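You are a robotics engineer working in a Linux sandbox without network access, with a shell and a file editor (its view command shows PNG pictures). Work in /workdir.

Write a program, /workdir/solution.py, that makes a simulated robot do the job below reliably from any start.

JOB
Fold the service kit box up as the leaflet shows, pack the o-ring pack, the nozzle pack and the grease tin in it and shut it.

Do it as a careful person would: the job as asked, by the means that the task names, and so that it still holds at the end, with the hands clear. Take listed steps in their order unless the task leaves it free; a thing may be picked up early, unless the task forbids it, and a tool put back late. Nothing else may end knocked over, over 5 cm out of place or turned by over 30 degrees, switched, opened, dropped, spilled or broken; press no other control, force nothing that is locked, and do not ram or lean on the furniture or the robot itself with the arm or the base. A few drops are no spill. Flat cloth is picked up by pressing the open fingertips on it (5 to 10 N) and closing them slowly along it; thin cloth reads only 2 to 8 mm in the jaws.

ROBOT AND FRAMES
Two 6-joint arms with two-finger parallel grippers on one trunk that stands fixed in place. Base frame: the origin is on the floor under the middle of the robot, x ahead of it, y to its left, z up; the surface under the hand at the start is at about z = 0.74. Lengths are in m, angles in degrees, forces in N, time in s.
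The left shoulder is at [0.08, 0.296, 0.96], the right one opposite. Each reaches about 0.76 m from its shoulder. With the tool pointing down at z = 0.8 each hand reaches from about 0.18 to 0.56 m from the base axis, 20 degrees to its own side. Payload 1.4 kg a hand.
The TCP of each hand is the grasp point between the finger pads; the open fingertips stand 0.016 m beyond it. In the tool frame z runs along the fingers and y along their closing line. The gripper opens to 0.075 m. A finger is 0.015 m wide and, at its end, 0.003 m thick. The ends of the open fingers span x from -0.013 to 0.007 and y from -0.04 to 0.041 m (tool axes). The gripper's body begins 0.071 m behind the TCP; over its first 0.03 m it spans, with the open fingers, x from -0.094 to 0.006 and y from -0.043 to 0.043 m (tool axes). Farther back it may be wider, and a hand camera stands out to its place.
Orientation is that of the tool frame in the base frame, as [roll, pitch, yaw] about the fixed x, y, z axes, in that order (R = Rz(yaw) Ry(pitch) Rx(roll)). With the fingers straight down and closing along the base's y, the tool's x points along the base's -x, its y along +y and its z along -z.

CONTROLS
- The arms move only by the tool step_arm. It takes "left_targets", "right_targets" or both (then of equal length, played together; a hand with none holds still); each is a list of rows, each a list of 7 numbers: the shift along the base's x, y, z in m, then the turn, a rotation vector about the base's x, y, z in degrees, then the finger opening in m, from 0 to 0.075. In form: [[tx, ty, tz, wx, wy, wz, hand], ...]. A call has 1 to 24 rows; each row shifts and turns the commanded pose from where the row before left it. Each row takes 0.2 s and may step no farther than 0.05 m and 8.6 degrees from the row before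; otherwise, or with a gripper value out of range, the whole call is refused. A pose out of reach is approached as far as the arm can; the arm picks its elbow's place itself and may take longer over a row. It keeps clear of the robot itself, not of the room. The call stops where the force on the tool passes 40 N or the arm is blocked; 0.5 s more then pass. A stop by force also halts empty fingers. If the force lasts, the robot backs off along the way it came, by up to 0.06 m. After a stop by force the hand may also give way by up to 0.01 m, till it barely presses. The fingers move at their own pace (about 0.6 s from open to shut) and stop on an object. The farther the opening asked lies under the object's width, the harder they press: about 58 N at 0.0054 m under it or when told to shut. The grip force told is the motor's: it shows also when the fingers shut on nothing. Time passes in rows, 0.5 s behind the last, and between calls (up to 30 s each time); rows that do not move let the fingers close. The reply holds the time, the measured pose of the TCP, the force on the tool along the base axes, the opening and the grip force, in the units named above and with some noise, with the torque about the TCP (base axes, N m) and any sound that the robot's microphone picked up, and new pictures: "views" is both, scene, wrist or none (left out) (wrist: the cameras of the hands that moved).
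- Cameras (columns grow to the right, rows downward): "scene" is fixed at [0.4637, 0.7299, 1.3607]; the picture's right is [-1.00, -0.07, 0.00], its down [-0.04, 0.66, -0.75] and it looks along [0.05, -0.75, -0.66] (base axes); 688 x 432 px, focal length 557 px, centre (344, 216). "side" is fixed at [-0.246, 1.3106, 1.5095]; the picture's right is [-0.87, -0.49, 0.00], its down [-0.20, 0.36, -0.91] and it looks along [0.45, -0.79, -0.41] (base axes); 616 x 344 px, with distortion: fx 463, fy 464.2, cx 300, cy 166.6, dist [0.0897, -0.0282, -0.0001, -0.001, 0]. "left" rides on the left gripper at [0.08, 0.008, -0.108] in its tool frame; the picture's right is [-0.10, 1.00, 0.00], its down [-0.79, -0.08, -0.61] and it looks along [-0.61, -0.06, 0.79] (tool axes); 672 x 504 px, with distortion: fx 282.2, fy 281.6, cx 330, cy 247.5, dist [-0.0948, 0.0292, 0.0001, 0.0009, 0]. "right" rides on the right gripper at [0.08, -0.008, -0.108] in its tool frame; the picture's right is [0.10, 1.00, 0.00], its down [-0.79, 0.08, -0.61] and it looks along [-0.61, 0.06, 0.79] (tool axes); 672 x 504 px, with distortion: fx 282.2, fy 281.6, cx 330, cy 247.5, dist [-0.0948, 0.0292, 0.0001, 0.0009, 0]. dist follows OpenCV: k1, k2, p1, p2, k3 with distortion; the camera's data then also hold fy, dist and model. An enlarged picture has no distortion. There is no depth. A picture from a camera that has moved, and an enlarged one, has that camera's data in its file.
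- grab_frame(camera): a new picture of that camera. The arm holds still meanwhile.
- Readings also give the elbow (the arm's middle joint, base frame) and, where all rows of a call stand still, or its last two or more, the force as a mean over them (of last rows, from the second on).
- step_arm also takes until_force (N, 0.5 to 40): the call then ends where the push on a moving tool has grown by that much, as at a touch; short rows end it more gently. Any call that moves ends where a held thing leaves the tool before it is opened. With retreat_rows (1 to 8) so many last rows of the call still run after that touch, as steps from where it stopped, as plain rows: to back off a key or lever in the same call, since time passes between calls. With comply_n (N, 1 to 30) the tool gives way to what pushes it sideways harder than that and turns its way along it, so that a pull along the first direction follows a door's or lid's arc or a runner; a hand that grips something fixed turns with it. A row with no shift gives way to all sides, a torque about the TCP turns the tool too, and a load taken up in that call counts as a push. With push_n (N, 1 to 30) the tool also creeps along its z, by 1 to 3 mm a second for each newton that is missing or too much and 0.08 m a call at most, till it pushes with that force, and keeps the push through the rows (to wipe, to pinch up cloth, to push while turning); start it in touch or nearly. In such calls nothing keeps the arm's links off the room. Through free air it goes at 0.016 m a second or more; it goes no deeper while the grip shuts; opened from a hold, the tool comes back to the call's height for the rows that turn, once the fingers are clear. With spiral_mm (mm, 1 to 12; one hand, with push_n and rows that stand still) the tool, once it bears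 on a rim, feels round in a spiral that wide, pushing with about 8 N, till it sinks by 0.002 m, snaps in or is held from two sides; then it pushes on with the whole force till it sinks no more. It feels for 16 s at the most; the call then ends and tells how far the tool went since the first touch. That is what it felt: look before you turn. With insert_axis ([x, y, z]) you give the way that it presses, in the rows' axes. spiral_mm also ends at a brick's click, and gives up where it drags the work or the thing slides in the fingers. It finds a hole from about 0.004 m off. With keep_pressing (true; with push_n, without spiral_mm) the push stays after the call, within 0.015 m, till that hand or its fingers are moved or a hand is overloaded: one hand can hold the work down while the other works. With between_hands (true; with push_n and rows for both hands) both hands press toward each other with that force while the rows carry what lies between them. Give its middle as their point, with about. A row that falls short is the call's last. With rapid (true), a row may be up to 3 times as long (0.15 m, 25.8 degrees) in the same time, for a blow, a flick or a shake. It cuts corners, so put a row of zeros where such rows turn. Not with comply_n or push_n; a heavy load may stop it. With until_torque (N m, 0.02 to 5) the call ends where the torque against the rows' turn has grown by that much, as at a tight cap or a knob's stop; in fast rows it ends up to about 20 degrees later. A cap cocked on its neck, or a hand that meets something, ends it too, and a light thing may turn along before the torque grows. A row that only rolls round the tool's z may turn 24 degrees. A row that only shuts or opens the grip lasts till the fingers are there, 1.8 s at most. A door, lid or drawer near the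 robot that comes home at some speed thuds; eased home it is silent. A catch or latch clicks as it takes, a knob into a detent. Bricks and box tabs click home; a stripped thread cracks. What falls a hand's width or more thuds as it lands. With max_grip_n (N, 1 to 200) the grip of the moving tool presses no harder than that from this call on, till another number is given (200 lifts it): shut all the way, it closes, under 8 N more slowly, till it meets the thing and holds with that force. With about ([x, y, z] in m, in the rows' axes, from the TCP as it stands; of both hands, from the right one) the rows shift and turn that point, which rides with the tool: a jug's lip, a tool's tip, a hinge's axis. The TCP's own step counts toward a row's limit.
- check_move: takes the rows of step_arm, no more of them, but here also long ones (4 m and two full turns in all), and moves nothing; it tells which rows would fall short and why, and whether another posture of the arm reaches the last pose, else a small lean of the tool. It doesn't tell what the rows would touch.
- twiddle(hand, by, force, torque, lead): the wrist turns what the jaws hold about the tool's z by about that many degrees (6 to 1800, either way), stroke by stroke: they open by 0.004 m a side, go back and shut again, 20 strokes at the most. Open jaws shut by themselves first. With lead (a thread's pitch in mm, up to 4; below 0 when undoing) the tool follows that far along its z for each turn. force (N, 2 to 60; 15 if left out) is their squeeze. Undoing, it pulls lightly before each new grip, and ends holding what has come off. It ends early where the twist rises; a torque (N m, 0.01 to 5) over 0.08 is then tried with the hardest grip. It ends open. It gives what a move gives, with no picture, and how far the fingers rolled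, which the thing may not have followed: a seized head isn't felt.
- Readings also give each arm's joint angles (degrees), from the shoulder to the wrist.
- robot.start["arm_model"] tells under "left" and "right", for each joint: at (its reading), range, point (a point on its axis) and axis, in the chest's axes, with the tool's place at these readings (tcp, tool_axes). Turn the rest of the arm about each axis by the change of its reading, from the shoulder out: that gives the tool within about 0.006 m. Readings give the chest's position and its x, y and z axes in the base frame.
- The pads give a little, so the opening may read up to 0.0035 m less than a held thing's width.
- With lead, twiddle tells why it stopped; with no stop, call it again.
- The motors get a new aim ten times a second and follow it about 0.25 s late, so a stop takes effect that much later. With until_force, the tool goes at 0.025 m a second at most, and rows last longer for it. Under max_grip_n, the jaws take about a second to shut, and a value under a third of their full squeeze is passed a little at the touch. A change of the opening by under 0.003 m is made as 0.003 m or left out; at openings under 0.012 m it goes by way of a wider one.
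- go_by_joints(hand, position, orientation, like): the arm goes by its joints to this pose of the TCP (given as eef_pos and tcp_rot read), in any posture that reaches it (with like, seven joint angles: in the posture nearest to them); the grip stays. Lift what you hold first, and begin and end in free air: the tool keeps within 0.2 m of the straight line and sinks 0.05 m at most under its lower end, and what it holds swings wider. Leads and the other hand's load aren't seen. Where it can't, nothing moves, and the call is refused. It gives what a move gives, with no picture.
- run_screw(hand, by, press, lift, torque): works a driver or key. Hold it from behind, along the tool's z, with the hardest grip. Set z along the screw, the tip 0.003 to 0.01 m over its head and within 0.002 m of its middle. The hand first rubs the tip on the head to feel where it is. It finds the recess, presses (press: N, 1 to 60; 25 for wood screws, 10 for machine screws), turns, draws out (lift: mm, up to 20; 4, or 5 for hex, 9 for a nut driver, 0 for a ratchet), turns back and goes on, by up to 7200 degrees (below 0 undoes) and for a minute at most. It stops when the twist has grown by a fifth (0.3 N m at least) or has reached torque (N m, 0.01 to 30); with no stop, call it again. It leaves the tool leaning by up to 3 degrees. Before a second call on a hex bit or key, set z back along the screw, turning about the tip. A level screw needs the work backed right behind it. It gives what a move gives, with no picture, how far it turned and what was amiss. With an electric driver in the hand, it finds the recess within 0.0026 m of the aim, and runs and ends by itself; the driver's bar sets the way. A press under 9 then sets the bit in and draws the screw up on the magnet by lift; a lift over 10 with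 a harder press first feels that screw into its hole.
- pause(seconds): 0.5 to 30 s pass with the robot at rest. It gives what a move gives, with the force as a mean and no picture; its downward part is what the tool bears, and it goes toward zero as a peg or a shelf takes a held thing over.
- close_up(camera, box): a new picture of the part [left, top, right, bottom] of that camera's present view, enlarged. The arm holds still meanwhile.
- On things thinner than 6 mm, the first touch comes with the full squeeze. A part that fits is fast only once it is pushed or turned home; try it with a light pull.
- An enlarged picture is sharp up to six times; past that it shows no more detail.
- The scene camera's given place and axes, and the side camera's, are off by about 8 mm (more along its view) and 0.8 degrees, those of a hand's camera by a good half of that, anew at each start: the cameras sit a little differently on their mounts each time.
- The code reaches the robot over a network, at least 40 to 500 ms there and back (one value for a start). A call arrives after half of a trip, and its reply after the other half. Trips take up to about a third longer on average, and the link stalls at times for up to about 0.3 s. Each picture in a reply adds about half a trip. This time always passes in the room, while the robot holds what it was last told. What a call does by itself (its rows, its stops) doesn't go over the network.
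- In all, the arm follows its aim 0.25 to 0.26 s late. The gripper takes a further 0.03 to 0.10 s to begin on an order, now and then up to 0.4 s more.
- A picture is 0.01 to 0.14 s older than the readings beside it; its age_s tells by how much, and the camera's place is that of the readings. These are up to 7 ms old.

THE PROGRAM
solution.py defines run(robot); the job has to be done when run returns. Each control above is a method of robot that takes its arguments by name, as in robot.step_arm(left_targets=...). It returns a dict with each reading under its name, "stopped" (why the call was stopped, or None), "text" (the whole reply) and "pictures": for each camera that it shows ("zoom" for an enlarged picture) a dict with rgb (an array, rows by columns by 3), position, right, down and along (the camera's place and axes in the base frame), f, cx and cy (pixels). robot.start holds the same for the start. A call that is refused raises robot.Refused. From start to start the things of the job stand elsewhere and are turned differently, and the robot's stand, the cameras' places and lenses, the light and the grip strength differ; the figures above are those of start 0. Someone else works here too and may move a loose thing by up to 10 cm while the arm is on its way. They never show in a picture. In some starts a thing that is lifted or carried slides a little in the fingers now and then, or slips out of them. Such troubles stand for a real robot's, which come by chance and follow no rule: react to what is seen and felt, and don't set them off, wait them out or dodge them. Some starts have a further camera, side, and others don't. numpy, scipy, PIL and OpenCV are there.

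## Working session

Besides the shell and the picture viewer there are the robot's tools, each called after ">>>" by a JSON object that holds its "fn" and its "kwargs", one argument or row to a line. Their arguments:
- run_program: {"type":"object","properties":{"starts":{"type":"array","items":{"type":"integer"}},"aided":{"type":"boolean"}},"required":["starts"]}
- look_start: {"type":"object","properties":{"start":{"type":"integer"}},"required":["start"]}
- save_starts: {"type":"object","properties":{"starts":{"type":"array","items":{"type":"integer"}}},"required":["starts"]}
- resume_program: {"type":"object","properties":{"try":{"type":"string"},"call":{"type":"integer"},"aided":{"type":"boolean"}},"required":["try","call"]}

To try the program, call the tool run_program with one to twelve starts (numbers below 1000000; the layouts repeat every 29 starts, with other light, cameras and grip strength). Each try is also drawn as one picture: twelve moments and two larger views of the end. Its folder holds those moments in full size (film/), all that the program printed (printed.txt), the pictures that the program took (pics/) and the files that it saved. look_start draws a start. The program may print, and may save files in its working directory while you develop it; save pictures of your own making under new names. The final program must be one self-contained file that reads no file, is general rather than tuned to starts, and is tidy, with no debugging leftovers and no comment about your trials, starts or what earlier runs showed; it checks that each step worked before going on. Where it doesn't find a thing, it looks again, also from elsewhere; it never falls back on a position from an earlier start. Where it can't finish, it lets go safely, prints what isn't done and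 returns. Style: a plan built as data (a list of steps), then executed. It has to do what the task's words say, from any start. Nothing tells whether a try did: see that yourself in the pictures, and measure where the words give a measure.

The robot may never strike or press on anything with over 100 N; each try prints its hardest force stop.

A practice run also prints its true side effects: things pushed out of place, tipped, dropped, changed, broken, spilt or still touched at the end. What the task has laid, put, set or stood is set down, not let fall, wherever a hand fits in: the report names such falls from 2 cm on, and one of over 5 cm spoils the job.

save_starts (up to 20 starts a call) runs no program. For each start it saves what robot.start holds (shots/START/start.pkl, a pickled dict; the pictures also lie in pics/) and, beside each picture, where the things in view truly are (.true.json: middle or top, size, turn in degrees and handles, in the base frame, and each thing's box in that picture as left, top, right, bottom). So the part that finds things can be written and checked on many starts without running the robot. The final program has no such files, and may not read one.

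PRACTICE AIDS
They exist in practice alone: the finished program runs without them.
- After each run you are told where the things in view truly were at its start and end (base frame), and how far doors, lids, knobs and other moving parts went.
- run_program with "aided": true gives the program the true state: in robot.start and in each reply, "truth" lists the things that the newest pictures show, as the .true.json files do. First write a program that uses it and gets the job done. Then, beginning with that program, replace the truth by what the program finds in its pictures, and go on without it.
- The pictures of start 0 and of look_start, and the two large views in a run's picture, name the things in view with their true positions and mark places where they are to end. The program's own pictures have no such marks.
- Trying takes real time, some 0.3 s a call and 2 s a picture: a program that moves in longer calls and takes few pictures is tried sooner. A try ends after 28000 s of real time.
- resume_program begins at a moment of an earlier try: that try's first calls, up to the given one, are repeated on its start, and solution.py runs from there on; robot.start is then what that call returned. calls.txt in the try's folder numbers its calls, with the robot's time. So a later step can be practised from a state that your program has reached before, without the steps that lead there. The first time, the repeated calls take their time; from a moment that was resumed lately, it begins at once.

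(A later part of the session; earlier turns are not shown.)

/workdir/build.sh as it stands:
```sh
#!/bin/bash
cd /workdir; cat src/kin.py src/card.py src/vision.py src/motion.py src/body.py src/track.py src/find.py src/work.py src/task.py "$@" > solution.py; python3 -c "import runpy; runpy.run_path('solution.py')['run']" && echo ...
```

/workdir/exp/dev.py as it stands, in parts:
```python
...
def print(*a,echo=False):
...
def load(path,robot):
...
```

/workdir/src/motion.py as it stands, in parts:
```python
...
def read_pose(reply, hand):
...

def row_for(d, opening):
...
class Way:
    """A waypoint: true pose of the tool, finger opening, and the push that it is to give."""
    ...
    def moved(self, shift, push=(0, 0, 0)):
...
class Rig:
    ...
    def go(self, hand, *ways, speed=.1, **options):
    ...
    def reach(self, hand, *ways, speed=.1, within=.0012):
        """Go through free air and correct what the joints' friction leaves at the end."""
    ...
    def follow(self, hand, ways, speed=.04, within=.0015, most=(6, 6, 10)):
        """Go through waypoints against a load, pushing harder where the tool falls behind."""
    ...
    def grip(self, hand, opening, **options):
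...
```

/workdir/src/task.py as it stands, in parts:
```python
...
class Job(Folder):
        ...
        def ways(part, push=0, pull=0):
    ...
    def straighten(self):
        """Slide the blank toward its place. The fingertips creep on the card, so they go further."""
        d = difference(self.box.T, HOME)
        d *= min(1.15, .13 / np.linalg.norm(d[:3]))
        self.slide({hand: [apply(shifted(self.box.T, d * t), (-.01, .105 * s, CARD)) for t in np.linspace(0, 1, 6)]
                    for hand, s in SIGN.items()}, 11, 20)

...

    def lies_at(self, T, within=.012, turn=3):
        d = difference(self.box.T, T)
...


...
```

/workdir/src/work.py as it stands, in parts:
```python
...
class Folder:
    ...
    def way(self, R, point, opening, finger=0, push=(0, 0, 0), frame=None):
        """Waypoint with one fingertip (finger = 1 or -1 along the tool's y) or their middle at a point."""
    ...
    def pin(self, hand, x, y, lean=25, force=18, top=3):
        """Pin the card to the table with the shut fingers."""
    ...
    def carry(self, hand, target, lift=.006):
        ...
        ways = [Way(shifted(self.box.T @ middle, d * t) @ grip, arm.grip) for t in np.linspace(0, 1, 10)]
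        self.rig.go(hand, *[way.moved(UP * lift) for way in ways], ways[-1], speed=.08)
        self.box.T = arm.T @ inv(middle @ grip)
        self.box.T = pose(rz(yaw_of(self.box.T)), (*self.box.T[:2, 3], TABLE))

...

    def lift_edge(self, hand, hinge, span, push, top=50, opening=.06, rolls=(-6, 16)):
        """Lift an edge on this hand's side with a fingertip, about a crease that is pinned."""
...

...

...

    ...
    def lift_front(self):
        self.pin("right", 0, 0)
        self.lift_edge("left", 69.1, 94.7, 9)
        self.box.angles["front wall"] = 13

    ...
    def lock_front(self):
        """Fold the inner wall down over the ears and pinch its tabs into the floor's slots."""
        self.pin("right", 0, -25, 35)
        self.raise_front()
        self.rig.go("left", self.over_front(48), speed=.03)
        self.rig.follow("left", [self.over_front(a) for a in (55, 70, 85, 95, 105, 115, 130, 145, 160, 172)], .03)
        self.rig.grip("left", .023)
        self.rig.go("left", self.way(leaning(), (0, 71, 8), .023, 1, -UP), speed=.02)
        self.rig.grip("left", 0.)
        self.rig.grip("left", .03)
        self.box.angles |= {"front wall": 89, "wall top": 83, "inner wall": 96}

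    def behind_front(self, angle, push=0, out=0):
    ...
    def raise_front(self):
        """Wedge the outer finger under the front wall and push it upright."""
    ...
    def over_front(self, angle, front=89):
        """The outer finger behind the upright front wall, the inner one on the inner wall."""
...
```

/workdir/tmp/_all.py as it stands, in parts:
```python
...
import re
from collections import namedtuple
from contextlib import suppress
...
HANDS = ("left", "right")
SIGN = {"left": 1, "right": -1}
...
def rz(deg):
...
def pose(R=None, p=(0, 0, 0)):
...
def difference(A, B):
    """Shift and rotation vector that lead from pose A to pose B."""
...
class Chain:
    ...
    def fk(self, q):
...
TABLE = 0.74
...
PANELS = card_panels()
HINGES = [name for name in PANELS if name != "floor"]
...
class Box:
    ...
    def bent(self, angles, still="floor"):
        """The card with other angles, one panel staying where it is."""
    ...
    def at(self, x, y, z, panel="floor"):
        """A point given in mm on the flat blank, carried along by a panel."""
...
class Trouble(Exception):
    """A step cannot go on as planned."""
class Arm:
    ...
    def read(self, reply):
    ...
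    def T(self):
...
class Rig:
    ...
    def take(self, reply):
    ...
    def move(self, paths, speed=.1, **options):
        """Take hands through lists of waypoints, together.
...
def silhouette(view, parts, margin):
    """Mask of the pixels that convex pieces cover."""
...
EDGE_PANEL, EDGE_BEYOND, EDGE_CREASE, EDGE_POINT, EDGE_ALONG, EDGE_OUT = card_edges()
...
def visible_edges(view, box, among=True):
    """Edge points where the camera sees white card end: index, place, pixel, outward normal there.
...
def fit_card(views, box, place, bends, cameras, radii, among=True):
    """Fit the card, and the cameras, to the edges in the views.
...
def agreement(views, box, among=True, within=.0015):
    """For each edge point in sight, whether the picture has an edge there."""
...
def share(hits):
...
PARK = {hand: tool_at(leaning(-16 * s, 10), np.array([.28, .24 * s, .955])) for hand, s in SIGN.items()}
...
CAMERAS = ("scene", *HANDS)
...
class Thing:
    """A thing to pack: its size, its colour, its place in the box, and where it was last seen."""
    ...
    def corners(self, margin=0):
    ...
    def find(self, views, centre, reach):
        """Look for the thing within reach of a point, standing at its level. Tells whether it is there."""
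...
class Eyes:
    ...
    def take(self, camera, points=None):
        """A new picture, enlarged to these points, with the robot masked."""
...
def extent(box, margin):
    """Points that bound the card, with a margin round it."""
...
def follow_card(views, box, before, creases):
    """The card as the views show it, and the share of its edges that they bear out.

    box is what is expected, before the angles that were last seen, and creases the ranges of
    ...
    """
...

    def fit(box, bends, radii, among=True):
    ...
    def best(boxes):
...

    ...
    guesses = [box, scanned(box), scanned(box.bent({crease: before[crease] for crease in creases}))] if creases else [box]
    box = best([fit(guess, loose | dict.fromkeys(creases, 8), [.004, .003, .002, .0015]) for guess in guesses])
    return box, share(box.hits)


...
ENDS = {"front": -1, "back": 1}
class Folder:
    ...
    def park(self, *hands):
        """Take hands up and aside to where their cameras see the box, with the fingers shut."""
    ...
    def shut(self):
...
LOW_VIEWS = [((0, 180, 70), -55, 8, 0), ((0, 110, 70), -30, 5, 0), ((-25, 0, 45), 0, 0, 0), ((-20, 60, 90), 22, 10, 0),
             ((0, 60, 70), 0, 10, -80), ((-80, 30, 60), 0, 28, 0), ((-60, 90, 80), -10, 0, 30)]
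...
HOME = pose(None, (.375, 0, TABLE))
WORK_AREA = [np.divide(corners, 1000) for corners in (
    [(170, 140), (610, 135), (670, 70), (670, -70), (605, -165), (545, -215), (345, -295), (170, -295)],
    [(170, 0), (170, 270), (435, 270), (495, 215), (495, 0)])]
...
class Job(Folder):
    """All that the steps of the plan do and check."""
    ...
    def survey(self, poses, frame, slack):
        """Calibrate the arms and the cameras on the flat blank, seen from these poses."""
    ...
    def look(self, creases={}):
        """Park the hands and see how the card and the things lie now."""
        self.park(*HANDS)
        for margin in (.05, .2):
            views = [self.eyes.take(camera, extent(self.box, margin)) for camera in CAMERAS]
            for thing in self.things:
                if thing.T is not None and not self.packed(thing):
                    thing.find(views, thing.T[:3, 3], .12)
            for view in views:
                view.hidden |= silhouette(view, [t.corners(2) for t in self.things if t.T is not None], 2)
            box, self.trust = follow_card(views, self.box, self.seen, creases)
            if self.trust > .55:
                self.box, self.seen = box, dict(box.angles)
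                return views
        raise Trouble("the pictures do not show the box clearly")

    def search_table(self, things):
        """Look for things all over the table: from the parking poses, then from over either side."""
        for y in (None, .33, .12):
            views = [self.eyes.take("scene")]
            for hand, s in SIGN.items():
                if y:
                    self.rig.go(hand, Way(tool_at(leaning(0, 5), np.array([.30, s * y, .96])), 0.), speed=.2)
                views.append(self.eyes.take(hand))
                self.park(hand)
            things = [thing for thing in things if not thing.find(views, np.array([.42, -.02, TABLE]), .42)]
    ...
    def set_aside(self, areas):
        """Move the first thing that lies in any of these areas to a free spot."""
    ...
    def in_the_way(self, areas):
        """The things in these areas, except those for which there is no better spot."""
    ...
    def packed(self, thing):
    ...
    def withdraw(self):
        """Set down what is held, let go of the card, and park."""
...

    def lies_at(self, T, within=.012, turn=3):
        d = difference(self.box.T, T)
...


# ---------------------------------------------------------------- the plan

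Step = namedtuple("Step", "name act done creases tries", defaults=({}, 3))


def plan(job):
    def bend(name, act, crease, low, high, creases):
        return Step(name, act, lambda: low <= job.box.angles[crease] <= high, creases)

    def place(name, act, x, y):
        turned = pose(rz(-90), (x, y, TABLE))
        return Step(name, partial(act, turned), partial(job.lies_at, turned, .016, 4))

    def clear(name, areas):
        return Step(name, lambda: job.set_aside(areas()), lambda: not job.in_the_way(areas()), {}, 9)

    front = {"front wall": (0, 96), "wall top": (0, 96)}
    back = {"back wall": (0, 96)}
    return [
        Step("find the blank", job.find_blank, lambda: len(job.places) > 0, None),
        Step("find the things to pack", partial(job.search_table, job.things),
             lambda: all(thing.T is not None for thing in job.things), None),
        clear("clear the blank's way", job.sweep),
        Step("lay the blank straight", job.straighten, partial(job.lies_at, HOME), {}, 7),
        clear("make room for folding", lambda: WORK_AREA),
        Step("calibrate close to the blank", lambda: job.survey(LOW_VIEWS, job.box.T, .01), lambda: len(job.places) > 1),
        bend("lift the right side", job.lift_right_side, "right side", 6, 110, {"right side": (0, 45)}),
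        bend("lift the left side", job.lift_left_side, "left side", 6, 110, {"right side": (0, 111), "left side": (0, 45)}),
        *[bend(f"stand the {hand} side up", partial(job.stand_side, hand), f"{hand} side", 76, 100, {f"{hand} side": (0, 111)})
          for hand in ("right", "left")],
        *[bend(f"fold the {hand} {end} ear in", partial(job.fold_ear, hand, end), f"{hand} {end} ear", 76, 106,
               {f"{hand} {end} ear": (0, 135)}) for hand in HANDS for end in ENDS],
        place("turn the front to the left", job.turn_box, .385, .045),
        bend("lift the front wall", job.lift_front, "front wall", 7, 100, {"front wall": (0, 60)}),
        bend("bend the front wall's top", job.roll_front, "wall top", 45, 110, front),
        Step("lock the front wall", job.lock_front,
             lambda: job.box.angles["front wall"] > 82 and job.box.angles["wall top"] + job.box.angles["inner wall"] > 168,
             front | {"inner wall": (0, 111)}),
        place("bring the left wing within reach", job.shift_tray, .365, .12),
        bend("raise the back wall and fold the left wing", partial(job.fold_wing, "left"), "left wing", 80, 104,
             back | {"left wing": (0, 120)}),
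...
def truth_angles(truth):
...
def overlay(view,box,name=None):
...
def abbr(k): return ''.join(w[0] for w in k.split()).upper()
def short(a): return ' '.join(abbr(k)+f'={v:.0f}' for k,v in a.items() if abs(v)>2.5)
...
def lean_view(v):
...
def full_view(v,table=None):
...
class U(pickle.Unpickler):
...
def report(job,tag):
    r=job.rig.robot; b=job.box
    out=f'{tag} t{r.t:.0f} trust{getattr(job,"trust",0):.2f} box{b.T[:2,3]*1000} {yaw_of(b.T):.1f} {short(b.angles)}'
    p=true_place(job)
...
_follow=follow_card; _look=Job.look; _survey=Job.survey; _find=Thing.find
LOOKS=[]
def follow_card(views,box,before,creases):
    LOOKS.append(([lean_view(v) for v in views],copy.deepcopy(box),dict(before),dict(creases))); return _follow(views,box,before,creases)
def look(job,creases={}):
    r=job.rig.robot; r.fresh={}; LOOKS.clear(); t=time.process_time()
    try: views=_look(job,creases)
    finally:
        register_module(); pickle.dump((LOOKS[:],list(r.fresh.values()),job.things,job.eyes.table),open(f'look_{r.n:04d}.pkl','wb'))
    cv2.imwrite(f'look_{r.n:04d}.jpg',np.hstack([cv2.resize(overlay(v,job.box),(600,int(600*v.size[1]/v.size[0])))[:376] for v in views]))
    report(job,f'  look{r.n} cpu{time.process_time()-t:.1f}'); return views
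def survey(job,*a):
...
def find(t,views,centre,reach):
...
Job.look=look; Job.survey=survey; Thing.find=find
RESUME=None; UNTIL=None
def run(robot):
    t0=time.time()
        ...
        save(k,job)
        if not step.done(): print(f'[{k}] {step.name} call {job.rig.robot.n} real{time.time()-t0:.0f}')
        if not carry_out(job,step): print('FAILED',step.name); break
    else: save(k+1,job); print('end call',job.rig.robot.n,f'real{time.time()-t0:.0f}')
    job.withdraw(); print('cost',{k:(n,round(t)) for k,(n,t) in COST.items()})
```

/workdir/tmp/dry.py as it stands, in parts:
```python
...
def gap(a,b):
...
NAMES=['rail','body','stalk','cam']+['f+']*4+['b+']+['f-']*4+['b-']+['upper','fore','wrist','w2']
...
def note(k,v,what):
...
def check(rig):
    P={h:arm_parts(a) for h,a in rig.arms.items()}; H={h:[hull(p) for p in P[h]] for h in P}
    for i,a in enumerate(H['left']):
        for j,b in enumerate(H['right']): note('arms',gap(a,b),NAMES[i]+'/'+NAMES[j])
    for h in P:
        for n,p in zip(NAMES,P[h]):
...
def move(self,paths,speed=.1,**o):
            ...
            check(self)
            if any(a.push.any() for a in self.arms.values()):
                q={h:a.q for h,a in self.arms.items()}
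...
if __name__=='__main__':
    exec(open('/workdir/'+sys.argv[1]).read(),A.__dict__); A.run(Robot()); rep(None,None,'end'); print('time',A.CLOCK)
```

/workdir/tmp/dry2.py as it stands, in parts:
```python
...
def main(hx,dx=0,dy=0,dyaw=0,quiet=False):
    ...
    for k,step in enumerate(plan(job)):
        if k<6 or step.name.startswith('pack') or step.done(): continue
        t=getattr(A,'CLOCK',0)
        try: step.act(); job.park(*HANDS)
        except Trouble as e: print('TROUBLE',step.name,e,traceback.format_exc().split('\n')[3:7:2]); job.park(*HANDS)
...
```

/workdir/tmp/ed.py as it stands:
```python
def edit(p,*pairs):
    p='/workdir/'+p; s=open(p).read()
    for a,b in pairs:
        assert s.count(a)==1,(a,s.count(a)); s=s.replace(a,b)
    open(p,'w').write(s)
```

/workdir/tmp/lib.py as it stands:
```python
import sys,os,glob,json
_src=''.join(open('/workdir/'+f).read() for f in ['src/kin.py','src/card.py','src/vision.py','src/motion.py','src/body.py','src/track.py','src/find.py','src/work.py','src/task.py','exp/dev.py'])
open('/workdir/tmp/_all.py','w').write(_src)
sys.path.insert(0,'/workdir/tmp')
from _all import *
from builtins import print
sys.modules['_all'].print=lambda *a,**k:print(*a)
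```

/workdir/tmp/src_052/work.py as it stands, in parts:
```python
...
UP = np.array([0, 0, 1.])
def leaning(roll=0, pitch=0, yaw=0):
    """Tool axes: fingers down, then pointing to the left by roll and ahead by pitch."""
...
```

```bash
cd /workdir/tmp && python3 - <<'EOF'
from ed import edit
edit('tmp/dry.py',("""                for i,a in enumerate(H['left']):
                    for j,b in enumerate(H['right']): note('aims',gap(a,b),NAMES[i]+'/'+NAMES[j])
""","""                g,w=min((gap(a,b),NAMES[i]+'/'+NAMES[j]) for i,a in enumerate(H['left']) for j,b in enumerate(H['right'])); note('aims',g,w)
                PAIRS.append((getattr(A,'STEP',0),g,w,{h:(a.chain.fk(a.q),a.opening) for h,a in self.arms.items()}))
"""),("LOG={}\n","LOG={}; PAIRS=[]\n"),
("if any(a.push.any() for a in self.arms.values()):","if True:"))
edit('tmp/dry2.py',("        t=getattr(A,'CLOCK',0)\n","        t=getattr(A,'CLOCK',0); A.STEP=k\n        if os.environ.get('ONLY') and str(k) not in os.environ['ONLY'].split(','): dry.check=lambda r:None; dry.SKIP=True\n        else: dry.check=check2; dry.SKIP=False\n"),
("print('time',A.CLOCK)\n","print('time',A.CLOCK); pickle.dump(dry.PAIRS,open('/workdir/tmp/pairs.pkl','wb'))\n"))
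edit('tmp/dry.py',("if True:","if not SKIP:"),("LOG={}; PAIRS=[]\n","LOG={}; PAIRS=[]; SKIP=False\n"))
edit('src/work.py',("top=50, opening=.06, rolls=(-6, 16)):","top=50, opening=.036, rolls=(-10, 16)):"),
('''        self.pin("right", 0, 0)
''','''        self.pin("right", 0, 0, 35)
'''))
EOF
time python3 dry2.py .375 | cut -c1-200
cat > ../exp/x3.py <<'EOF'
def run(robot):
    P=pickle.load(open('/workdir/tmp/pairs.pkl','rb')); now={h:read_pose(robot.start,h) for h in HANDS}
    for k in sorted({p[0] for p in P}):
        out=[]; best={}
        for p in P:
            if p[0]==k and p[1]<.045 and (p[2] not in best or p[1]<best[p[2]][1]): best[p[2]]=p
        for _,g,w,a in sorted(best.values(),key=lambda p:p[1])[:4]:
            dl=difference(now['left'],a['left'][0])+[0,.06,0,0,0,0]; dr=difference(now['right'],a['right'][0])
            L=[row_for(dl/2,a['left'][1])]*2+[row_for(np.array([0,-.005,0,0,0,0]),a['left'][1])]*22
            R=[row_for(dr/2,a['right'][1])]*2+[row_for(np.zeros(6),a['right'][1])]*22
            t=robot.check_move(left_targets=L,right_targets=R)['text']
            if k==6 and not out: print(t,echo=True)
            m=re.findall(r'row (\d+): the arm would meet the other',t)
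            out.append(f'{w} {g*1000:.0f}:{(min(map(int,m))-3)*5-60 if m else ">50"}'+('?' if "can't" in t or 'limit' in t else ''))
        if out: print(k,out,echo=True)
EOF
cd .. && ./build.sh exp/dev.py exp/x3.py
```

```text
6 lift the right side 35s arms=32(f-/f-) joint left=6(4) aims=33(rail/wrist)
7 lift the left side 63s table=20(rightrail)
9 stand the left side up 34s table=20(leftrail)
10 fold the left front ear in 42s arms=15(rail/f+) aims=18(b-/f+)
11 fold the left back ear in 42s arms=10(rail/f-) aims=18(f-/f-)
12 fold the right front ear in 42s arms=15(f-/rail) aims=18(f-/b+)
13 fold the right back ear in 42s arms=10(f+/rail) aims=18(f+/f+)
14 turn the front to the left 18s 
15 lift the front wall 27s 
16 bend the front wall's top 42s shirt=5(left)
17 lock the front wall 41s arms=32(rail/rail)
18 bring the left wing within reach 11s 
19 raise the back wall and fold the left wing 33s arms=29(wrist/f-) aims=26(wrist/f-)
20 bring the right wing within reach 11s 
21 fold the right wing 31s arms=31(wrist/f+) board=17(rightrail) joint right=12(3) aims=29(wrist/f+)
22 bring the tuck within reach 11s 
23 fold the tuck 23s 
24 bring the box between the hands 11s 
28 shut the box 50s arms=37(f+/f+) table=20(rightrail) board=21(rightcam) joint right=9(4) aims=23(f+/f+) stand=-14(right)
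time 608.4000000000004
[[427.0, 255.0], [387.0, 256.0], [254.0, 179.0], [214.0, 135.0], [191.0, 78.0], [185.0, 15.0], [189.0, -17.0], [291.0, -288.0], [330.0, -286.0], [469.0, -234.0], [536.0, -201.0], [595.0, -156.0], [619
built
real	1m38.465s
user	1m38.283s
sys	0m0.372s
```

>>> {"fn": "run_program", "kwargs": {
  "starts": [12]
}}

```text
start 12: the program ran to its end; ended at 4 s after 20 calls; force stops 0; side effects: none; picture: runs/060_start12/film.png
truly, at the start (base frame, m): service kit box middle [0.439, -0.152, 0.741], turned -105.0 degrees; o-ring pack middle [0.258, 0.051, 0.749], turned -33.0 degrees; service kit box inside top [0.44, -0.152, 0.743], turned -105.0 degrees; nozzle pack middle [0.326, -0.313, 0.749], turned -179.0 degrees; grease tin middle [0.54, -0.359, 0.749], turned -15.0 degrees; service kit box left front ear middle [0.376, -0.022, 0.741], turned to -0.0 degrees (shut 90.0, open 0.0); service kit box inner wall middle [0.3, -0.115, 0.741], turned to 0.0 degrees (shut 90.0, open 0.0); service kit box wall top middle [0.325, -0.122, 0.741], turned to -0.0 degrees (shut 90.0, open 0.0); service kit box front wall middle [0.35, -0.128, 0.741], turned to -0.0 degrees (shut 90.0, open 0.0); service kit box right front ear middle [0.319, -0.233, 0.741], turned to -0.0 degrees (shut 90.0, open 0.0); service kit box left side middle [0.467, -0.047, 0.741], turned to 0.0 degrees (shut 90.0, open 0.0); service kit box right side middle [0.41, -0.257, 0.741], turned to 0.0 degrees (shut 90.0, open 0.0); service kit box right back ear middle [0.498, -0.281, 0.741], turned to 0.0 degrees (shut 90.0, open 0.0); service kit box left back ear middle [0.555, -0.07, 0.741], turned to 0.0 degrees (shut 90.0, open 0.0); adjusting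 knob middle [0.455, -0.62, 0.853], turned -90.0 degrees; service kit box back wall middle [0.527, -0.176, 0.741], turned to -0.0 degrees (shut 90.0, open 0.0)
truly, at the end (base frame, m): service kit box middle [0.439, -0.152, 0.741], turned -105.0 degrees; o-ring pack middle [0.258, 0.051, 0.749], turned -33.0 degrees; service kit box inside top [0.44, -0.152, 0.743], turned -105.0 degrees; nozzle pack middle [0.326, -0.313, 0.749], turned -179.0 degrees; grease tin middle [0.54, -0.359, 0.749], turned -15.0 degrees; service kit box left front ear middle [0.376, -0.022, 0.741], turned to -0.0 degrees (shut 90.0, open 0.0); service kit box inner wall middle [0.3, -0.115, 0.741], turned to 0.0 degrees (shut 90.0, open 0.0); service kit box wall top middle [0.325, -0.122, 0.741], turned to -0.0 degrees (shut 90.0, open 0.0); service kit box front wall middle [0.35, -0.128, 0.741], turned to -0.0 degrees (shut 90.0, open 0.0); service kit box right front ear middle [0.319, -0.233, 0.741], turned to -0.0 degrees (shut 90.0, open 0.0); service kit box left side middle [0.467, -0.047, 0.741], turned to 0.0 degrees (shut 90.0, open 0.0); service kit box right side middle [0.41, -0.257, 0.741], turned to 0.0 degrees (shut 90.0, open 0.0); service kit box right back ear middle [0.498, -0.281, 0.741], turned to 0.0 degrees (shut 90.0, open 0.0); service kit box left back ear middle [0.555, -0.07, 0.741], turned to 0.0 degrees (shut 90.0, open 0.0); adjusting knob middle [0.455, -0.62, 0.853], turned -90.0 degrees; service kit box back wall middle [0.527, -0.176, 0.741], turned to -0.0 degrees (shut 90.0, open 0.0)
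truly, parts that move: service kit box left front ear turns from 90 (shut) to 0 (open) degrees: -0 at the start, -0 to -0 on the way, -0 at the end; service kit box inner wall turns from 90 (shut) to 0 (open) degrees: 0 at the start, 0 to 0 on the way, 0 at the end; service kit box wall top turns from 90 (shut) to 0 (open) degrees: -0 at the start, -0 to -0 on the way, -0 at the end; service kit box front wall turns from 90 (shut) to 0 (open) degrees: -0 at the start, -0 to -0 on the way, -0 at the end; service kit box right front ear turns from 90 (shut) to 0 (open) degrees: -0 at the start, -0 to -0 on the way, -0 at the end; service kit box left side turns from 90 (shut) to 0 (open) degrees: 0 at the start, 0 to 0 on the way, 0 at the end; service kit box right side turns from 90 (shut) to 0 (open) degrees: 0 at the start, 0 to 0 on the way, 0 at the end; service kit box right back ear turns from 90 (shut) to 0 (open) degrees: 0 at the start, 0 to 0 on the way, 0 at the end
left hand would fall short: row 20, 21, 22, 23, 24 (row 20: the arm would meet the other arm; short by 0.005 m and 0.0 degrees; no clear posture reaches the last pose from here; it does with the tool turned by [-15.0, 0.0, -3.0] degrees about the base axes)
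6 ['rail/wrist 33:25', 'f-/wrist 39:30']
10 ['b-/f+ 18:>50', 'f-/f+ 24:>50', 'rail/f+ 26:>50']
11 ['f-/f- 18:>50', 'b-/f- 19:>50']
12 ['f-/b+ 18:>50', 'f-/f+ 24:>50', 'f-/rail 27:>50']
13 ['f+/f+ 18:>50', 'f+/b+ 19:>50', 'f+/rail 32:>50']
19 ['wrist/f- 26:30', 'wrist/rail 31:20', 'body/rail 34:25', 'fore/f- 37:>50']
21 ['wrist/f+ 29:>50', 'fore/f+ 31:>50']
28 ['f+/f+ 23:>50']
```

```bash
cd /workdir/tmp && cat > e2.py <<'EOF'
from ed import edit
edit('src/work.py',
('''        """Fold the inner wall down over the ears and pinch its tabs into the floor's slots."""
        self.pin("right", 0, -25, 35)
        self.raise_front()
        self.rig.go("left", self.over_front(48), speed=.03)
        self.rig.follow("left", [self.over_front(a) for a in (55, 70, 85, 95, 105, 115, 130, 145, 160, 172)], .03)
        self.rig.grip("left", .023)
        self.rig.go("left", self.way(leaning(), (0, 71, 8), .023, 1, -UP), speed=.02)
        self.rig.grip("left", 0.)
        self.rig.grip("left", .03)
        self.box.angles |= {"front wall": 89, "wall top": 83, "inner wall": 96}
''','''        """Fold the inner wall down over the ears and work its tabs into the floor's slots till both click."""
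        clicks = self.rig.clicks
        self.pin("right", 0, -25, 35)
        self.raise_front()
        self.rig.go("left", self.over_front(48), speed=.03)
        self.rig.follow("left", [self.over_front(a) for a in (55, 70, 85, 95, 105, 115, 130, 145, 158)], .03)
        self.rig.grip("left", .026)
        self.rig.go("left", self.way(leaning(), (0, 71, 14), .026, 1), speed=.02)
        for presses in range(1, 6):
            self.press_front()
            if presses > 1 and self.rig.clicks >= clicks + 2:
                break
        self.rig.grip("left", .03)
        self.box.angles |= {"front wall": 89, "wall top": 87, "inner wall": 93}

    def press_front(self):
        """Pinch the double wall, bear down on it, and ease the pinch till the fingers wipe down it."""
        self.rig.grip("left", 0., max_grip_n=200)
        self.rig.go("left", self.way(leaning(), (0, 65.6, 12), 0., 0, -12 * UP), speed=.03)
        for force in (15, 8, 4):
            self.rig.grip("left", 0., max_grip_n=force)
        self.rig.go("left", Way(self.arms["left"].T, 0.))
        self.rig.grip("left", .018, max_grip_n=200)
        self.rig.reach("left", self.way(leaning(), (0, 65.6, 16), .018), speed=.02)
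'''),
('''        self.rig.go(hand, *[way.moved(UP * lift) for way in ways], ways[-1], speed=.08)
''','''        self.rig.go(hand, *[way.moved(UP * lift) for way in ways], speed=.08)
        self.rig.follow(hand, [ways[-1].moved(UP * lift)], within=.003, most=(3, 3, 2))
        self.rig.go(hand, ways[-1], speed=.04)
'''))
edit('src/task.py',
('''        d *= min(1.15, .13 / np.linalg.norm(d[:3]))
''','''        travel = np.linalg.norm(d[:3]) + .105 * abs(d[5])
        d *= min(1.08 + .008 / travel, .13 / np.linalg.norm(d[:3]))
'''),
("within=.012, turn=3):","within=.012, turn=4):"))
EOF
python3 e2.py
cat > v5.py <<'EOF'
import sys
from lib import *
def loadlook(p):
    L,truth,things,table=U(open('/workdir/runs/'+p,'rb')).load()
    views,box,before,creases=L[0]
    return [full_view(v) for v in views],box,before,creases,truth
def panels(views,box):
    k=np.concatenate([visible_edges(v,box)[0] for v in views]); h=agreement(views,box); names=list(PANELS)
    return {names[p]:(int(h[EDGE_PANEL[k]==p].sum()),int((EDGE_PANEL[k]==p).sum())) for p in np.unique(EDGE_PANEL[k])}
if __name__=='__main__':
  for g in sys.argv[1:]:
    for p in sorted(glob.glob('/workdir/runs/'+g)):
        views,box,before,creases,truth=loadlook(p[14:]); t=time.time()
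        import _all
        b,s=_all._follow(views,box,before,creases)
        ta=truth_angles(truth)
        print(p[14:],f'{s:.2f} {time.time()-t:.1f}s',' '.join(f'{abbr(k)}{b.angles[k]:.0f}/{v:.0f}' for k,v in ta.items() if abs(v-b.angles[k])>4),'|',' '.join(f'{abbr(k)}{a}/{n}' for k,(a,n) in panels(views,b).items() if a<.7*n))
EOF
python3 v5.py '057_start9/look_0[2-6]*.pkl' '059_start9/look*.pkl' '057_start2/look_0[3-6]*.pkl'
```

```text
057_start9/look_0211.pkl 0.99 0.1s  | 
057_start9/look_0231.pkl 0.99 0.5s  | 
057_start9/look_0265.pkl 0.91 0.8s  | RS73/135
057_start9/look_0291.pkl 0.86 0.7s  | FW20/33 RS80/135 RBE67/103
057_start9/look_0312.pkl 0.86 0.7s  | LFE47/68 RS80/135
057_start9/look_0334.pkl 0.88 0.7s  | RS78/135
057_start9/look_0358.pkl 0.88 0.7s  | LFE46/68 RS81/135
057_start9/look_0382.pkl 0.89 0.7s  | LFE44/68 RS79/136
057_start9/look_0397.pkl 0.88 0.3s  | RS86/182
057_start9/look_0413.pkl 0.86 0.3s  | RS60/182
057_start9/look_0433.pkl 0.87 0.5s  | RS75/182
057_start9/look_0462.pkl 0.85 0.9s  | RS70/182
057_start9/look_0511.pkl 0.79 1.3s WT82/70 IW96/108 | LFE2/32 RS95/189 RFE3/21
057_start9/look_0524.pkl 0.70 1.6s IW96/58 WT82/59 FW91/53 | FW68/165 WT0/56 IW0/7 LFE0/22 RS73/193 RFE4/30
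057_start9/look_0555.pkl 0.19 1.9s IW96/55 RFE89/83 WT82/47 FW87/14 LFE89/83 | F0/24 FW61/165 WT25/53 IW0/29 BW5/44 T4/169 LFE0/4 LBE7/90 LW4/98 RS17/191 RFE2/29 RBE0/41 RW5/91
057_start9/look_0573.pkl 0.00 1.8s RFE89/83 IW96/50 WT82/46 FW91/14 LFE89/83 | LS0/6
057_start9/look_0604.pkl 0.23 1.9s RFE89/83 IW96/50 WT82/46 FW90/14 RW69/1 LFE89/83 | F0/24 FW68/159 WT1/43 IW0/7 BW2/43 T1/170 LFE0/19 LBE2/78 LW10/153 RS75/194 RFE3/49 RBE1/25 RW0/14
057_start9/look_0620.pkl 0.19 1.7s IW96/50 RFE89/83 WT82/46 RW88/1 FW91/14 LFE89/83 BW33/-0 | FW0/14 WT0/4 IW0/1 LS12/38 LFE0/2
057_start9/look_0648.pkl 0.22 1.9s IW96/50 RFE89/83 WT82/46 RW88/1 FW91/14 RS88/83 LFE89/83 BW48/-0 | F1/24 FW67/148 WT1/47 IW0/4 BW3/42 T12/93 LFE0/14 LBE0/80 LW16/158 RS29/191 RFE0/15 RBE0/29 RW2/89
057_start9/look_0665.pkl 0.19 1.8s IW96/63 RW88/1 WT82/60 T60/0 RFE89/93 FW91/16 LFE89/93 BW33/-0 | FW3/15 WT1/6 IW0/1 RS0/12
057_start9/look_0690.pkl 0.07 1.8s RW88/1 IW96/63 WT82/60 T60/0 RFE88/93 FW92/16 LFE89/93 BW33/0 | FW0/9 WT3/30 IW0/2 LS0/3 LFE0/2 RS0/53
059_start9/look_0545.pkl 0.82 0.3s WT83/88 IW96/91 | LFE1/13 RS89/182 RFE2/8
```

```bash
cd /workdir/tmp && cat > e3.py <<'EOF'
from ed import edit
s=open('/workdir/src/task.py').read()
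i=s.index('# ---------------------------------------------------------------- the plan')
s=s[:i]+'''# ---------------------------------------------------------------- the plan

# creases: those that the step bends, with the angles to look for them at; None if there is nothing to look at.
# needs: steps whose results have to hold before this one is tried.
Step = namedtuple("Step", "name act done creases needs tries", defaults=({}, (), 3))


def plan(job):
    def bend(name, act, crease, low, high, creases, *needs):
        return Step(name, act, lambda: low <= job.box.angles[crease] <= high, creases, needs)

    def place(name, act, x, y, within=.016, turn=4):
        turned = pose(rz(-90), (x, y, TABLE))
        return Step(name, partial(act, turned), partial(job.lies_at, turned, within, turn), {}, [room], 5)

    def clear(name, areas):
        return Step(name, lambda: job.set_aside(areas()), lambda: not job.in_the_way(areas()), {}, (), 10)

    front = {"front wall": (0, 96), "wall top": (0, 96)}
    back = {"back wall": (0, 96)}
    way = clear("clear the blank's way", job.sweep)
    room = clear("make room for folding", lambda: WORK_AREA)
    flat = Step("lay the blank straight again", job.straighten, partial(job.lies_at, HOME, .025, 8), {}, [way], 5)
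    home = Step("put the blank back", partial(job.turn_box, HOME), partial(job.lies_at, HOME, .03, 9), {}, [room])
    turned = place("turn the front to the left again", job.turn_box, .385, .045, .025, 7)
    between = place("bring the box between the hands", job.shift_tray, .36, .025)
    ears = [bend(f"fold the {hand} {end} ear in", partial(job.fold_ear, hand, end), f"{hand} {end} ear", 76, 106,
                 {f"{hand} {end} ear": (0, 135)}, home, room) for hand in HANDS for end in ENDS]
    flaps = [
        bend("raise the back wall and fold the left wing", partial(job.fold_wing, "left"), "left wing", 80, 104,
             back | {"left wing": (0, 120)}, room, place("bring the left wing within reach", job.shift_tray, .365, .12)),
        bend("fold the right wing", partial(job.fold_wing, "right"), "right wing", 80, 104,
             back | {"right wing": (0, 120)}, room, place("bring the right wing within reach", job.shift_tray, .40, .14)),
        bend("fold the tuck", job.bend_tuck, "tuck", 48, 95,
             back | {"tuck": (0, 96)}, room, place("bring the tuck within reach", job.shift_tray, .38, .11))]
    packing = [Step(f"pack the {thing.name}", partial(job.pack, thing), partial(job.packed, thing), {}, [between], 7)
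               for thing in job.things]
    return [
        Step("find the blank", job.find_blank, lambda: len(job.places) > 0, None),
        Step("find the things to pack", partial(job.search_table, job.things),
             lambda: all(thing.T is not None for thing in job.things), None),
        Step("lay the blank straight", job.straighten, partial(job.lies_at, HOME), {}, [way], 8),
        Step("calibrate close to the blank", lambda: job.survey(LOW_VIEWS, job.box.T, .01), lambda: len(job.places) > 1,
             {}, [flat, room]),
        bend("lift the right side", job.lift_right_side, "right side", 6, 110, {"right side": (0, 45)}, flat, room),
        bend("lift the left side", job.lift_left_side, "left side", 6, 110, {"right side": (0, 111), "left side": (0, 45)}, room),
        *[bend(f"stand the {hand} side up", partial(job.stand_side, hand), f"{hand} side", 76, 100,
               {f"{hand} side": (0, 111)}, room) for hand in ("right", "left")],
        *ears,
        place("turn the front to the left", job.turn_box, .385, .045),
        bend("lift the front wall", job.lift_front, "front wall", 7, 100, {"front wall": (0, 60)}, turned, room),
        bend("bend the front wall's top", job.roll_front, "wall top", 45, 110, front, turned, room),
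        Step("lock the front wall", job.lock_front, job.locked, front | {"inner wall": (0, 111)}, [turned, room]),
        *flaps,
        *packing,
        Step("shut the box", job.shut, job.is_shut, back | {"lid": (0, 96), "tuck": (30, 102)}, [between], 4),
    ]


def first_to_do(step):
    return next((first_to_do(need) for need in step.needs if not need.done()), step)


def carry_out(job, goal):
    """Work on a step, and on what it needs, till the pictures show it done."""
    tries = Counter()
    while not goal.done():
        step = first_to_do(goal)
        tries[step.name] += 1
        if tries[step.name] > step.tries:
            raise Trouble(f"cannot {step.name}")
        try:
            step.act()
        except job.rig.troubles as trouble:
            print(f"Trouble while trying to {step.name}: {trouble}")
            job.withdraw()
        if step.creases is not None:
            job.look(step.creases)


def run(robot):
    job = Job(robot)
    steps = plan(job)
    try:
        while steps:
            carry_out(job, steps[0])
            steps.pop(0)
        print("The box is folded, packed and shut.")
    except job.rig.troubles as trouble:
        job.withdraw()
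        print(f"Giving up: {trouble}. Not done: " + "; ".join(step.name for step in steps))
'''
open('/workdir/src/task.py','w').write(s)
edit('src/kin.py',("from collections import namedtuple","from collections import Counter, namedtuple"))
edit('src/task.py',
('''        """Park the hands and see how the card and the things lie now."""
        self.park(*HANDS)
        for margin in (.05, .2):
            views = [self.eyes.take(camera, extent(self.box, margin)) for camera in CAMERAS]
            for thing in self.things:
                if thing.T is not None and not self.packed(thing):
                    thing.find(views, thing.T[:3, 3], .12)
            for view in views:
                view.hidden |= silhouette(view, [t.corners(2) for t in self.things if t.T is not None], 2)
            box, self.trust = follow_card(views, self.box, self.seen, creases)
            if self.trust > .55:
                self.box, self.seen = box, dict(box.angles)
                return views
        raise Trouble("the pictures do not show the box clearly")
''','''        """Park the hands and see how the card and the things lie now.

        Where the pictures leave doubt, look wider, at all folds, and from elsewhere.
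        """
        folds = {name: creases.get(name, (0, 111)) for name in HINGES if name in creases or self.box.angles[name] > 5}
        sights = []
        for margin, sought, shift in ((.05, creases, 0), (.2, folds, 0), (.1, folds, .07)):
            self.park(*HANDS)
            if shift:
                self.rig.move({hand: [Way(PARK[hand], 0.).moved(shift * np.array([-.3, s, .2]))] for hand, s in SIGN.items()})
            views = [self.eyes.take(camera, extent(self.box, margin)) for camera in CAMERAS]
            for thing in self.things:
                if thing.T is not None and not self.packed(thing):
                    thing.find(views, thing.T[:3, 3], .12)
            for view in views:
                view.hidden |= silhouette(view, [t.corners(2) for t in self.things if t.T is not None], 2)
            sights.append(follow_card(views, self.box, self.seen, sought))
            if share(sights[-1].hits) > .74:
                break
        box = max(sights, key=lambda box: share(box.hits))
        if share(box.hits) < .5:
            raise Trouble("the pictures do not show the box clearly")
        self.box, self.seen = box, dict(box.angles)
'''),
('''    def lies_at(self''','''    def locked(self):
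        angles = self.box.angles
        return angles["front wall"] > 82 and angles["wall top"] + angles["inner wall"] > 168

    def is_shut(self):
        return all(abs(self.box.angles[name] - 90) < most for name, most in (("back wall", 8), ("lid", 6), ("tuck", 12)))

    def lies_at(self'''))
edit('src/find.py',
('''    """The card as the views show it, and the share of its edges that they bear out.
''','''    """The card as the views show it, with the edge points that they bear out.
'''),
('''    box = best([fit(guess, loose | dict.fromkeys(creases, 8), [.004, .003, .002, .0015]) for guess in guesses])
    return box, share(box.hits)
''','''    return best([fit(guess, loose | dict.fromkeys(creases, 8), [.004, .003, .002, .0015]) for guess in guesses])
'''))
edit('exp/dev.py',
('''trust{getattr(job,"trust",0):.2f}''','''trust{share(getattr(b,"hits",np.zeros(0))):.2f}'''),
('''    LOOKS.append(([lean_view(v) for v in views],copy.deepcopy(box),dict(before),dict(creases))); return _follow(views,box,before,creases)
''','''    global VIEWS
    LOOKS.append(([lean_view(v) for v in views],copy.deepcopy(box),dict(before),dict(creases))); VIEWS=views; return _follow(views,box,before,creases)
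'''),
('''    try: views=_look(job,creases)
''','''    try: _look(job,creases); views=VIEWS
'''),
('''f'  look{r.n} cpu''','''f'  look{r.n}{"x"+str(len(LOOKS)) if len(LOOKS)>1 else ""} cpu'''),
('''        if not step.done(): print(f'[{k}] {step.name} call {job.rig.robot.n} real{time.time()-t0:.0f}')
        if not carry_out(job,step): print('FAILED',step.name); break
''','''        if not step.done(): print(f'[{k}] {step.name} call {job.rig.robot.n} real{time.time()-t0:.0f}')
        try: carry_out(job,step)
        except job.rig.troubles as e: print('FAILED',step.name,e); break
'''),
('''RESUME=None; UNTIL=None
''','''_first=first_to_do
def first_to_do(step):
    s=_first(step)
    if s is not step and not any(n is s or not n.done() for n in s.needs): print('  >',s.name)
    return s
RESUME=None; UNTIL=None
'''))
edit('tmp/v5.py',("b,s=_all._follow(views,box,before,creases)","b=_all._follow(views,box,before,creases); s=share(b.hits)"))
edit('tmp/dry2.py',("""        if k<6 or step.name.startswith('pack') or step.done(): continue
""","""        if k<4 or step.done(): continue
        for need in step.needs:
            if need.name.startswith('bring') and not job.lies_at(need.act.args[0],.001) and not job.box.angles['lid']>50: need.act(); job.park(*HANDS)
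        if step.name.startswith('pack'): continue
"""))
EOF
python3 e3.py; python3 v5.py '057_start9/look_0524.pkl'
cat > v6.py <<'EOF'
from v5 import *
import _all
for p in sys.argv[1:]:
    views,box,before,creases,truth=loadlook(p); t=time.time()
    folds = {name: creases.get(name, (0, 111)) for name in HINGES if name in creases or box.angles[name] > 5}
    b=_all._follow(views,box,before,folds); ta=truth_angles(truth)
    print(p,f'{share(b.hits):.2f} {time.time()-t:.1f}s',short(b.angles),'true',short(ta))
EOF
python3 v6.py 057_start9/look_0524.pkl 057_start9/look_0511.pkl 059_start9/look_0545.pkl 057_start9/look_0555.pkl 057_start9/look_0382.pkl; python3 -c "
from lib import *
class J:
    things=[Thing('a',(1,1,1),0,0)]*3
    def __getattr__(s,k): return lambda *a:0
for k,s in enumerate(plan(J())): print(k,s.name)"
```

```text
057_start9/look_0524.pkl 0.70 1.8s IW96/58 WT82/59 FW91/53 | FW68/165 WT0/56 IW0/7 LFE0/22 RS73/193 RFE4/30
057_start9/look_0524.pkl 0.80 3.3s FW=82 IW=88 LS=86 LFE=86 LBE=83 RS=87 RFE=96 RBE=90 true IW=58 WT=59 RFE=87 FW=53 RS=87 LFE=87 RBE=91 LS=87 LBE=84
057_start9/look_0511.pkl 0.74 3.3s FW=91 WT=96 IW=94 LS=88 LFE=101 LBE=83 RS=89 RFE=93 RBE=89 true WT=70 RFE=90 FW=90 IW=108 RS=88 LFE=90 RBE=91
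059_start9/look_0545.pkl 0.84 3.4s FW=90 WT=76 IW=60 LS=89 LFE=96 LBE=83 RS=89 RFE=90 RBE=89 true WT=88 RFE=90 FW=89 IW=91 RS=89 LFE=90 RBE=91
057_start9/look_0555.pkl 0.11 4.2s FW=61 WT=23 IW=70 BW=36 LS=105 LFE=91 LBE=11 RS=75 RFE=21 RBE=9 true IW=55 RFE=83 WT=47 FW=14 RS=83 LFE=83 RBE=91 LS=84
057_start9/look_0382.pkl 0.90 2.3s LS=83 LFE=85 LBE=87 RS=84 RFE=90 RBE=91 true RFE=89 RS=84 LS=84 LFE=84 LBE=87 RBE=92
0 find the blank
1 find the things to pack
2 lay the blank straight
3 calibrate close to the blank
4 lift the right side
5 lift the left side
6 stand the right side up
7 stand the left side up
8 fold the left front ear in
9 fold the left back ear in
10 fold the right front ear in
11 fold the right back ear in
12 turn the front to the left
13 lift the front wall
14 bend the front wall's top
15 lock the front wall
16 raise the back wall and fold the left wing
17 fold the right wing
18 fold the tuck
19 pack the a
20 pack the a
21 pack the a
22 shut the box
```

```bash
cd /workdir/tmp && cat > v7.py <<'EOF'
from v5 import *
import _all
rows=[]
for p in sys.argv[1:]:
    views,box,before,creases,truth=loadlook(p)
    b=_all._follow(views,box,before,creases); ta=truth_angles(truth)
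    b=fit_card(views,b.bent(ta),[.01,.01,0,0,0,.05],dict.fromkeys(HINGES,1),[[.0006]*3+[.002]*3]*3,[.003,.002,.0015]); h=agreement(views,b)
    print(p,'truth fit',share(h),2*h.sum()-len(h),panels(views,b))
    rows.append(np.hstack([cv2.resize(overlay(v,b),(640,int(640*v.size[1]/v.size[0])))[:400] for v in views]))
cv2.imwrite('a.png',np.vstack(rows))
EOF
python3 v7.py 057_start9/look_0524.pkl 059_start9/look_0545.pkl
```

```text
057_start9/look_0524.pkl truth fit 0.8633540372670807 940 {'floor': (47, 48), 'front wall': (48, 53), 'wall top': (115, 122), 'inner wall': (144, 144), 'back wall': (56, 56), 'tuck': (143, 144), 'left side': (103, 103), 'left front ear': (10, 13), 'left back ear': (73, 88), 'left wing': (146, 163), 'right side': (74, 182), 'right front ear': (7, 16), 'right back ear': (34, 40), 'right wing': (112, 112)}
059_start9/look_0545.pkl truth fit 0.8119068162208801 727 {'floor': (24, 24), 'front wall': (95, 133), 'wall top': (62, 63), 'inner wall': (6, 8), 'back wall': (48, 48), 'tuck': (163, 168), 'left side': (117, 135), 'left front ear': (1, 14), 'left back ear': (60, 81), 'left wing': (127, 138), 'right side': (91, 182), 'right front ear': (0, 10), 'right back ear': (36, 40), 'right wing': (111, 111)}
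```

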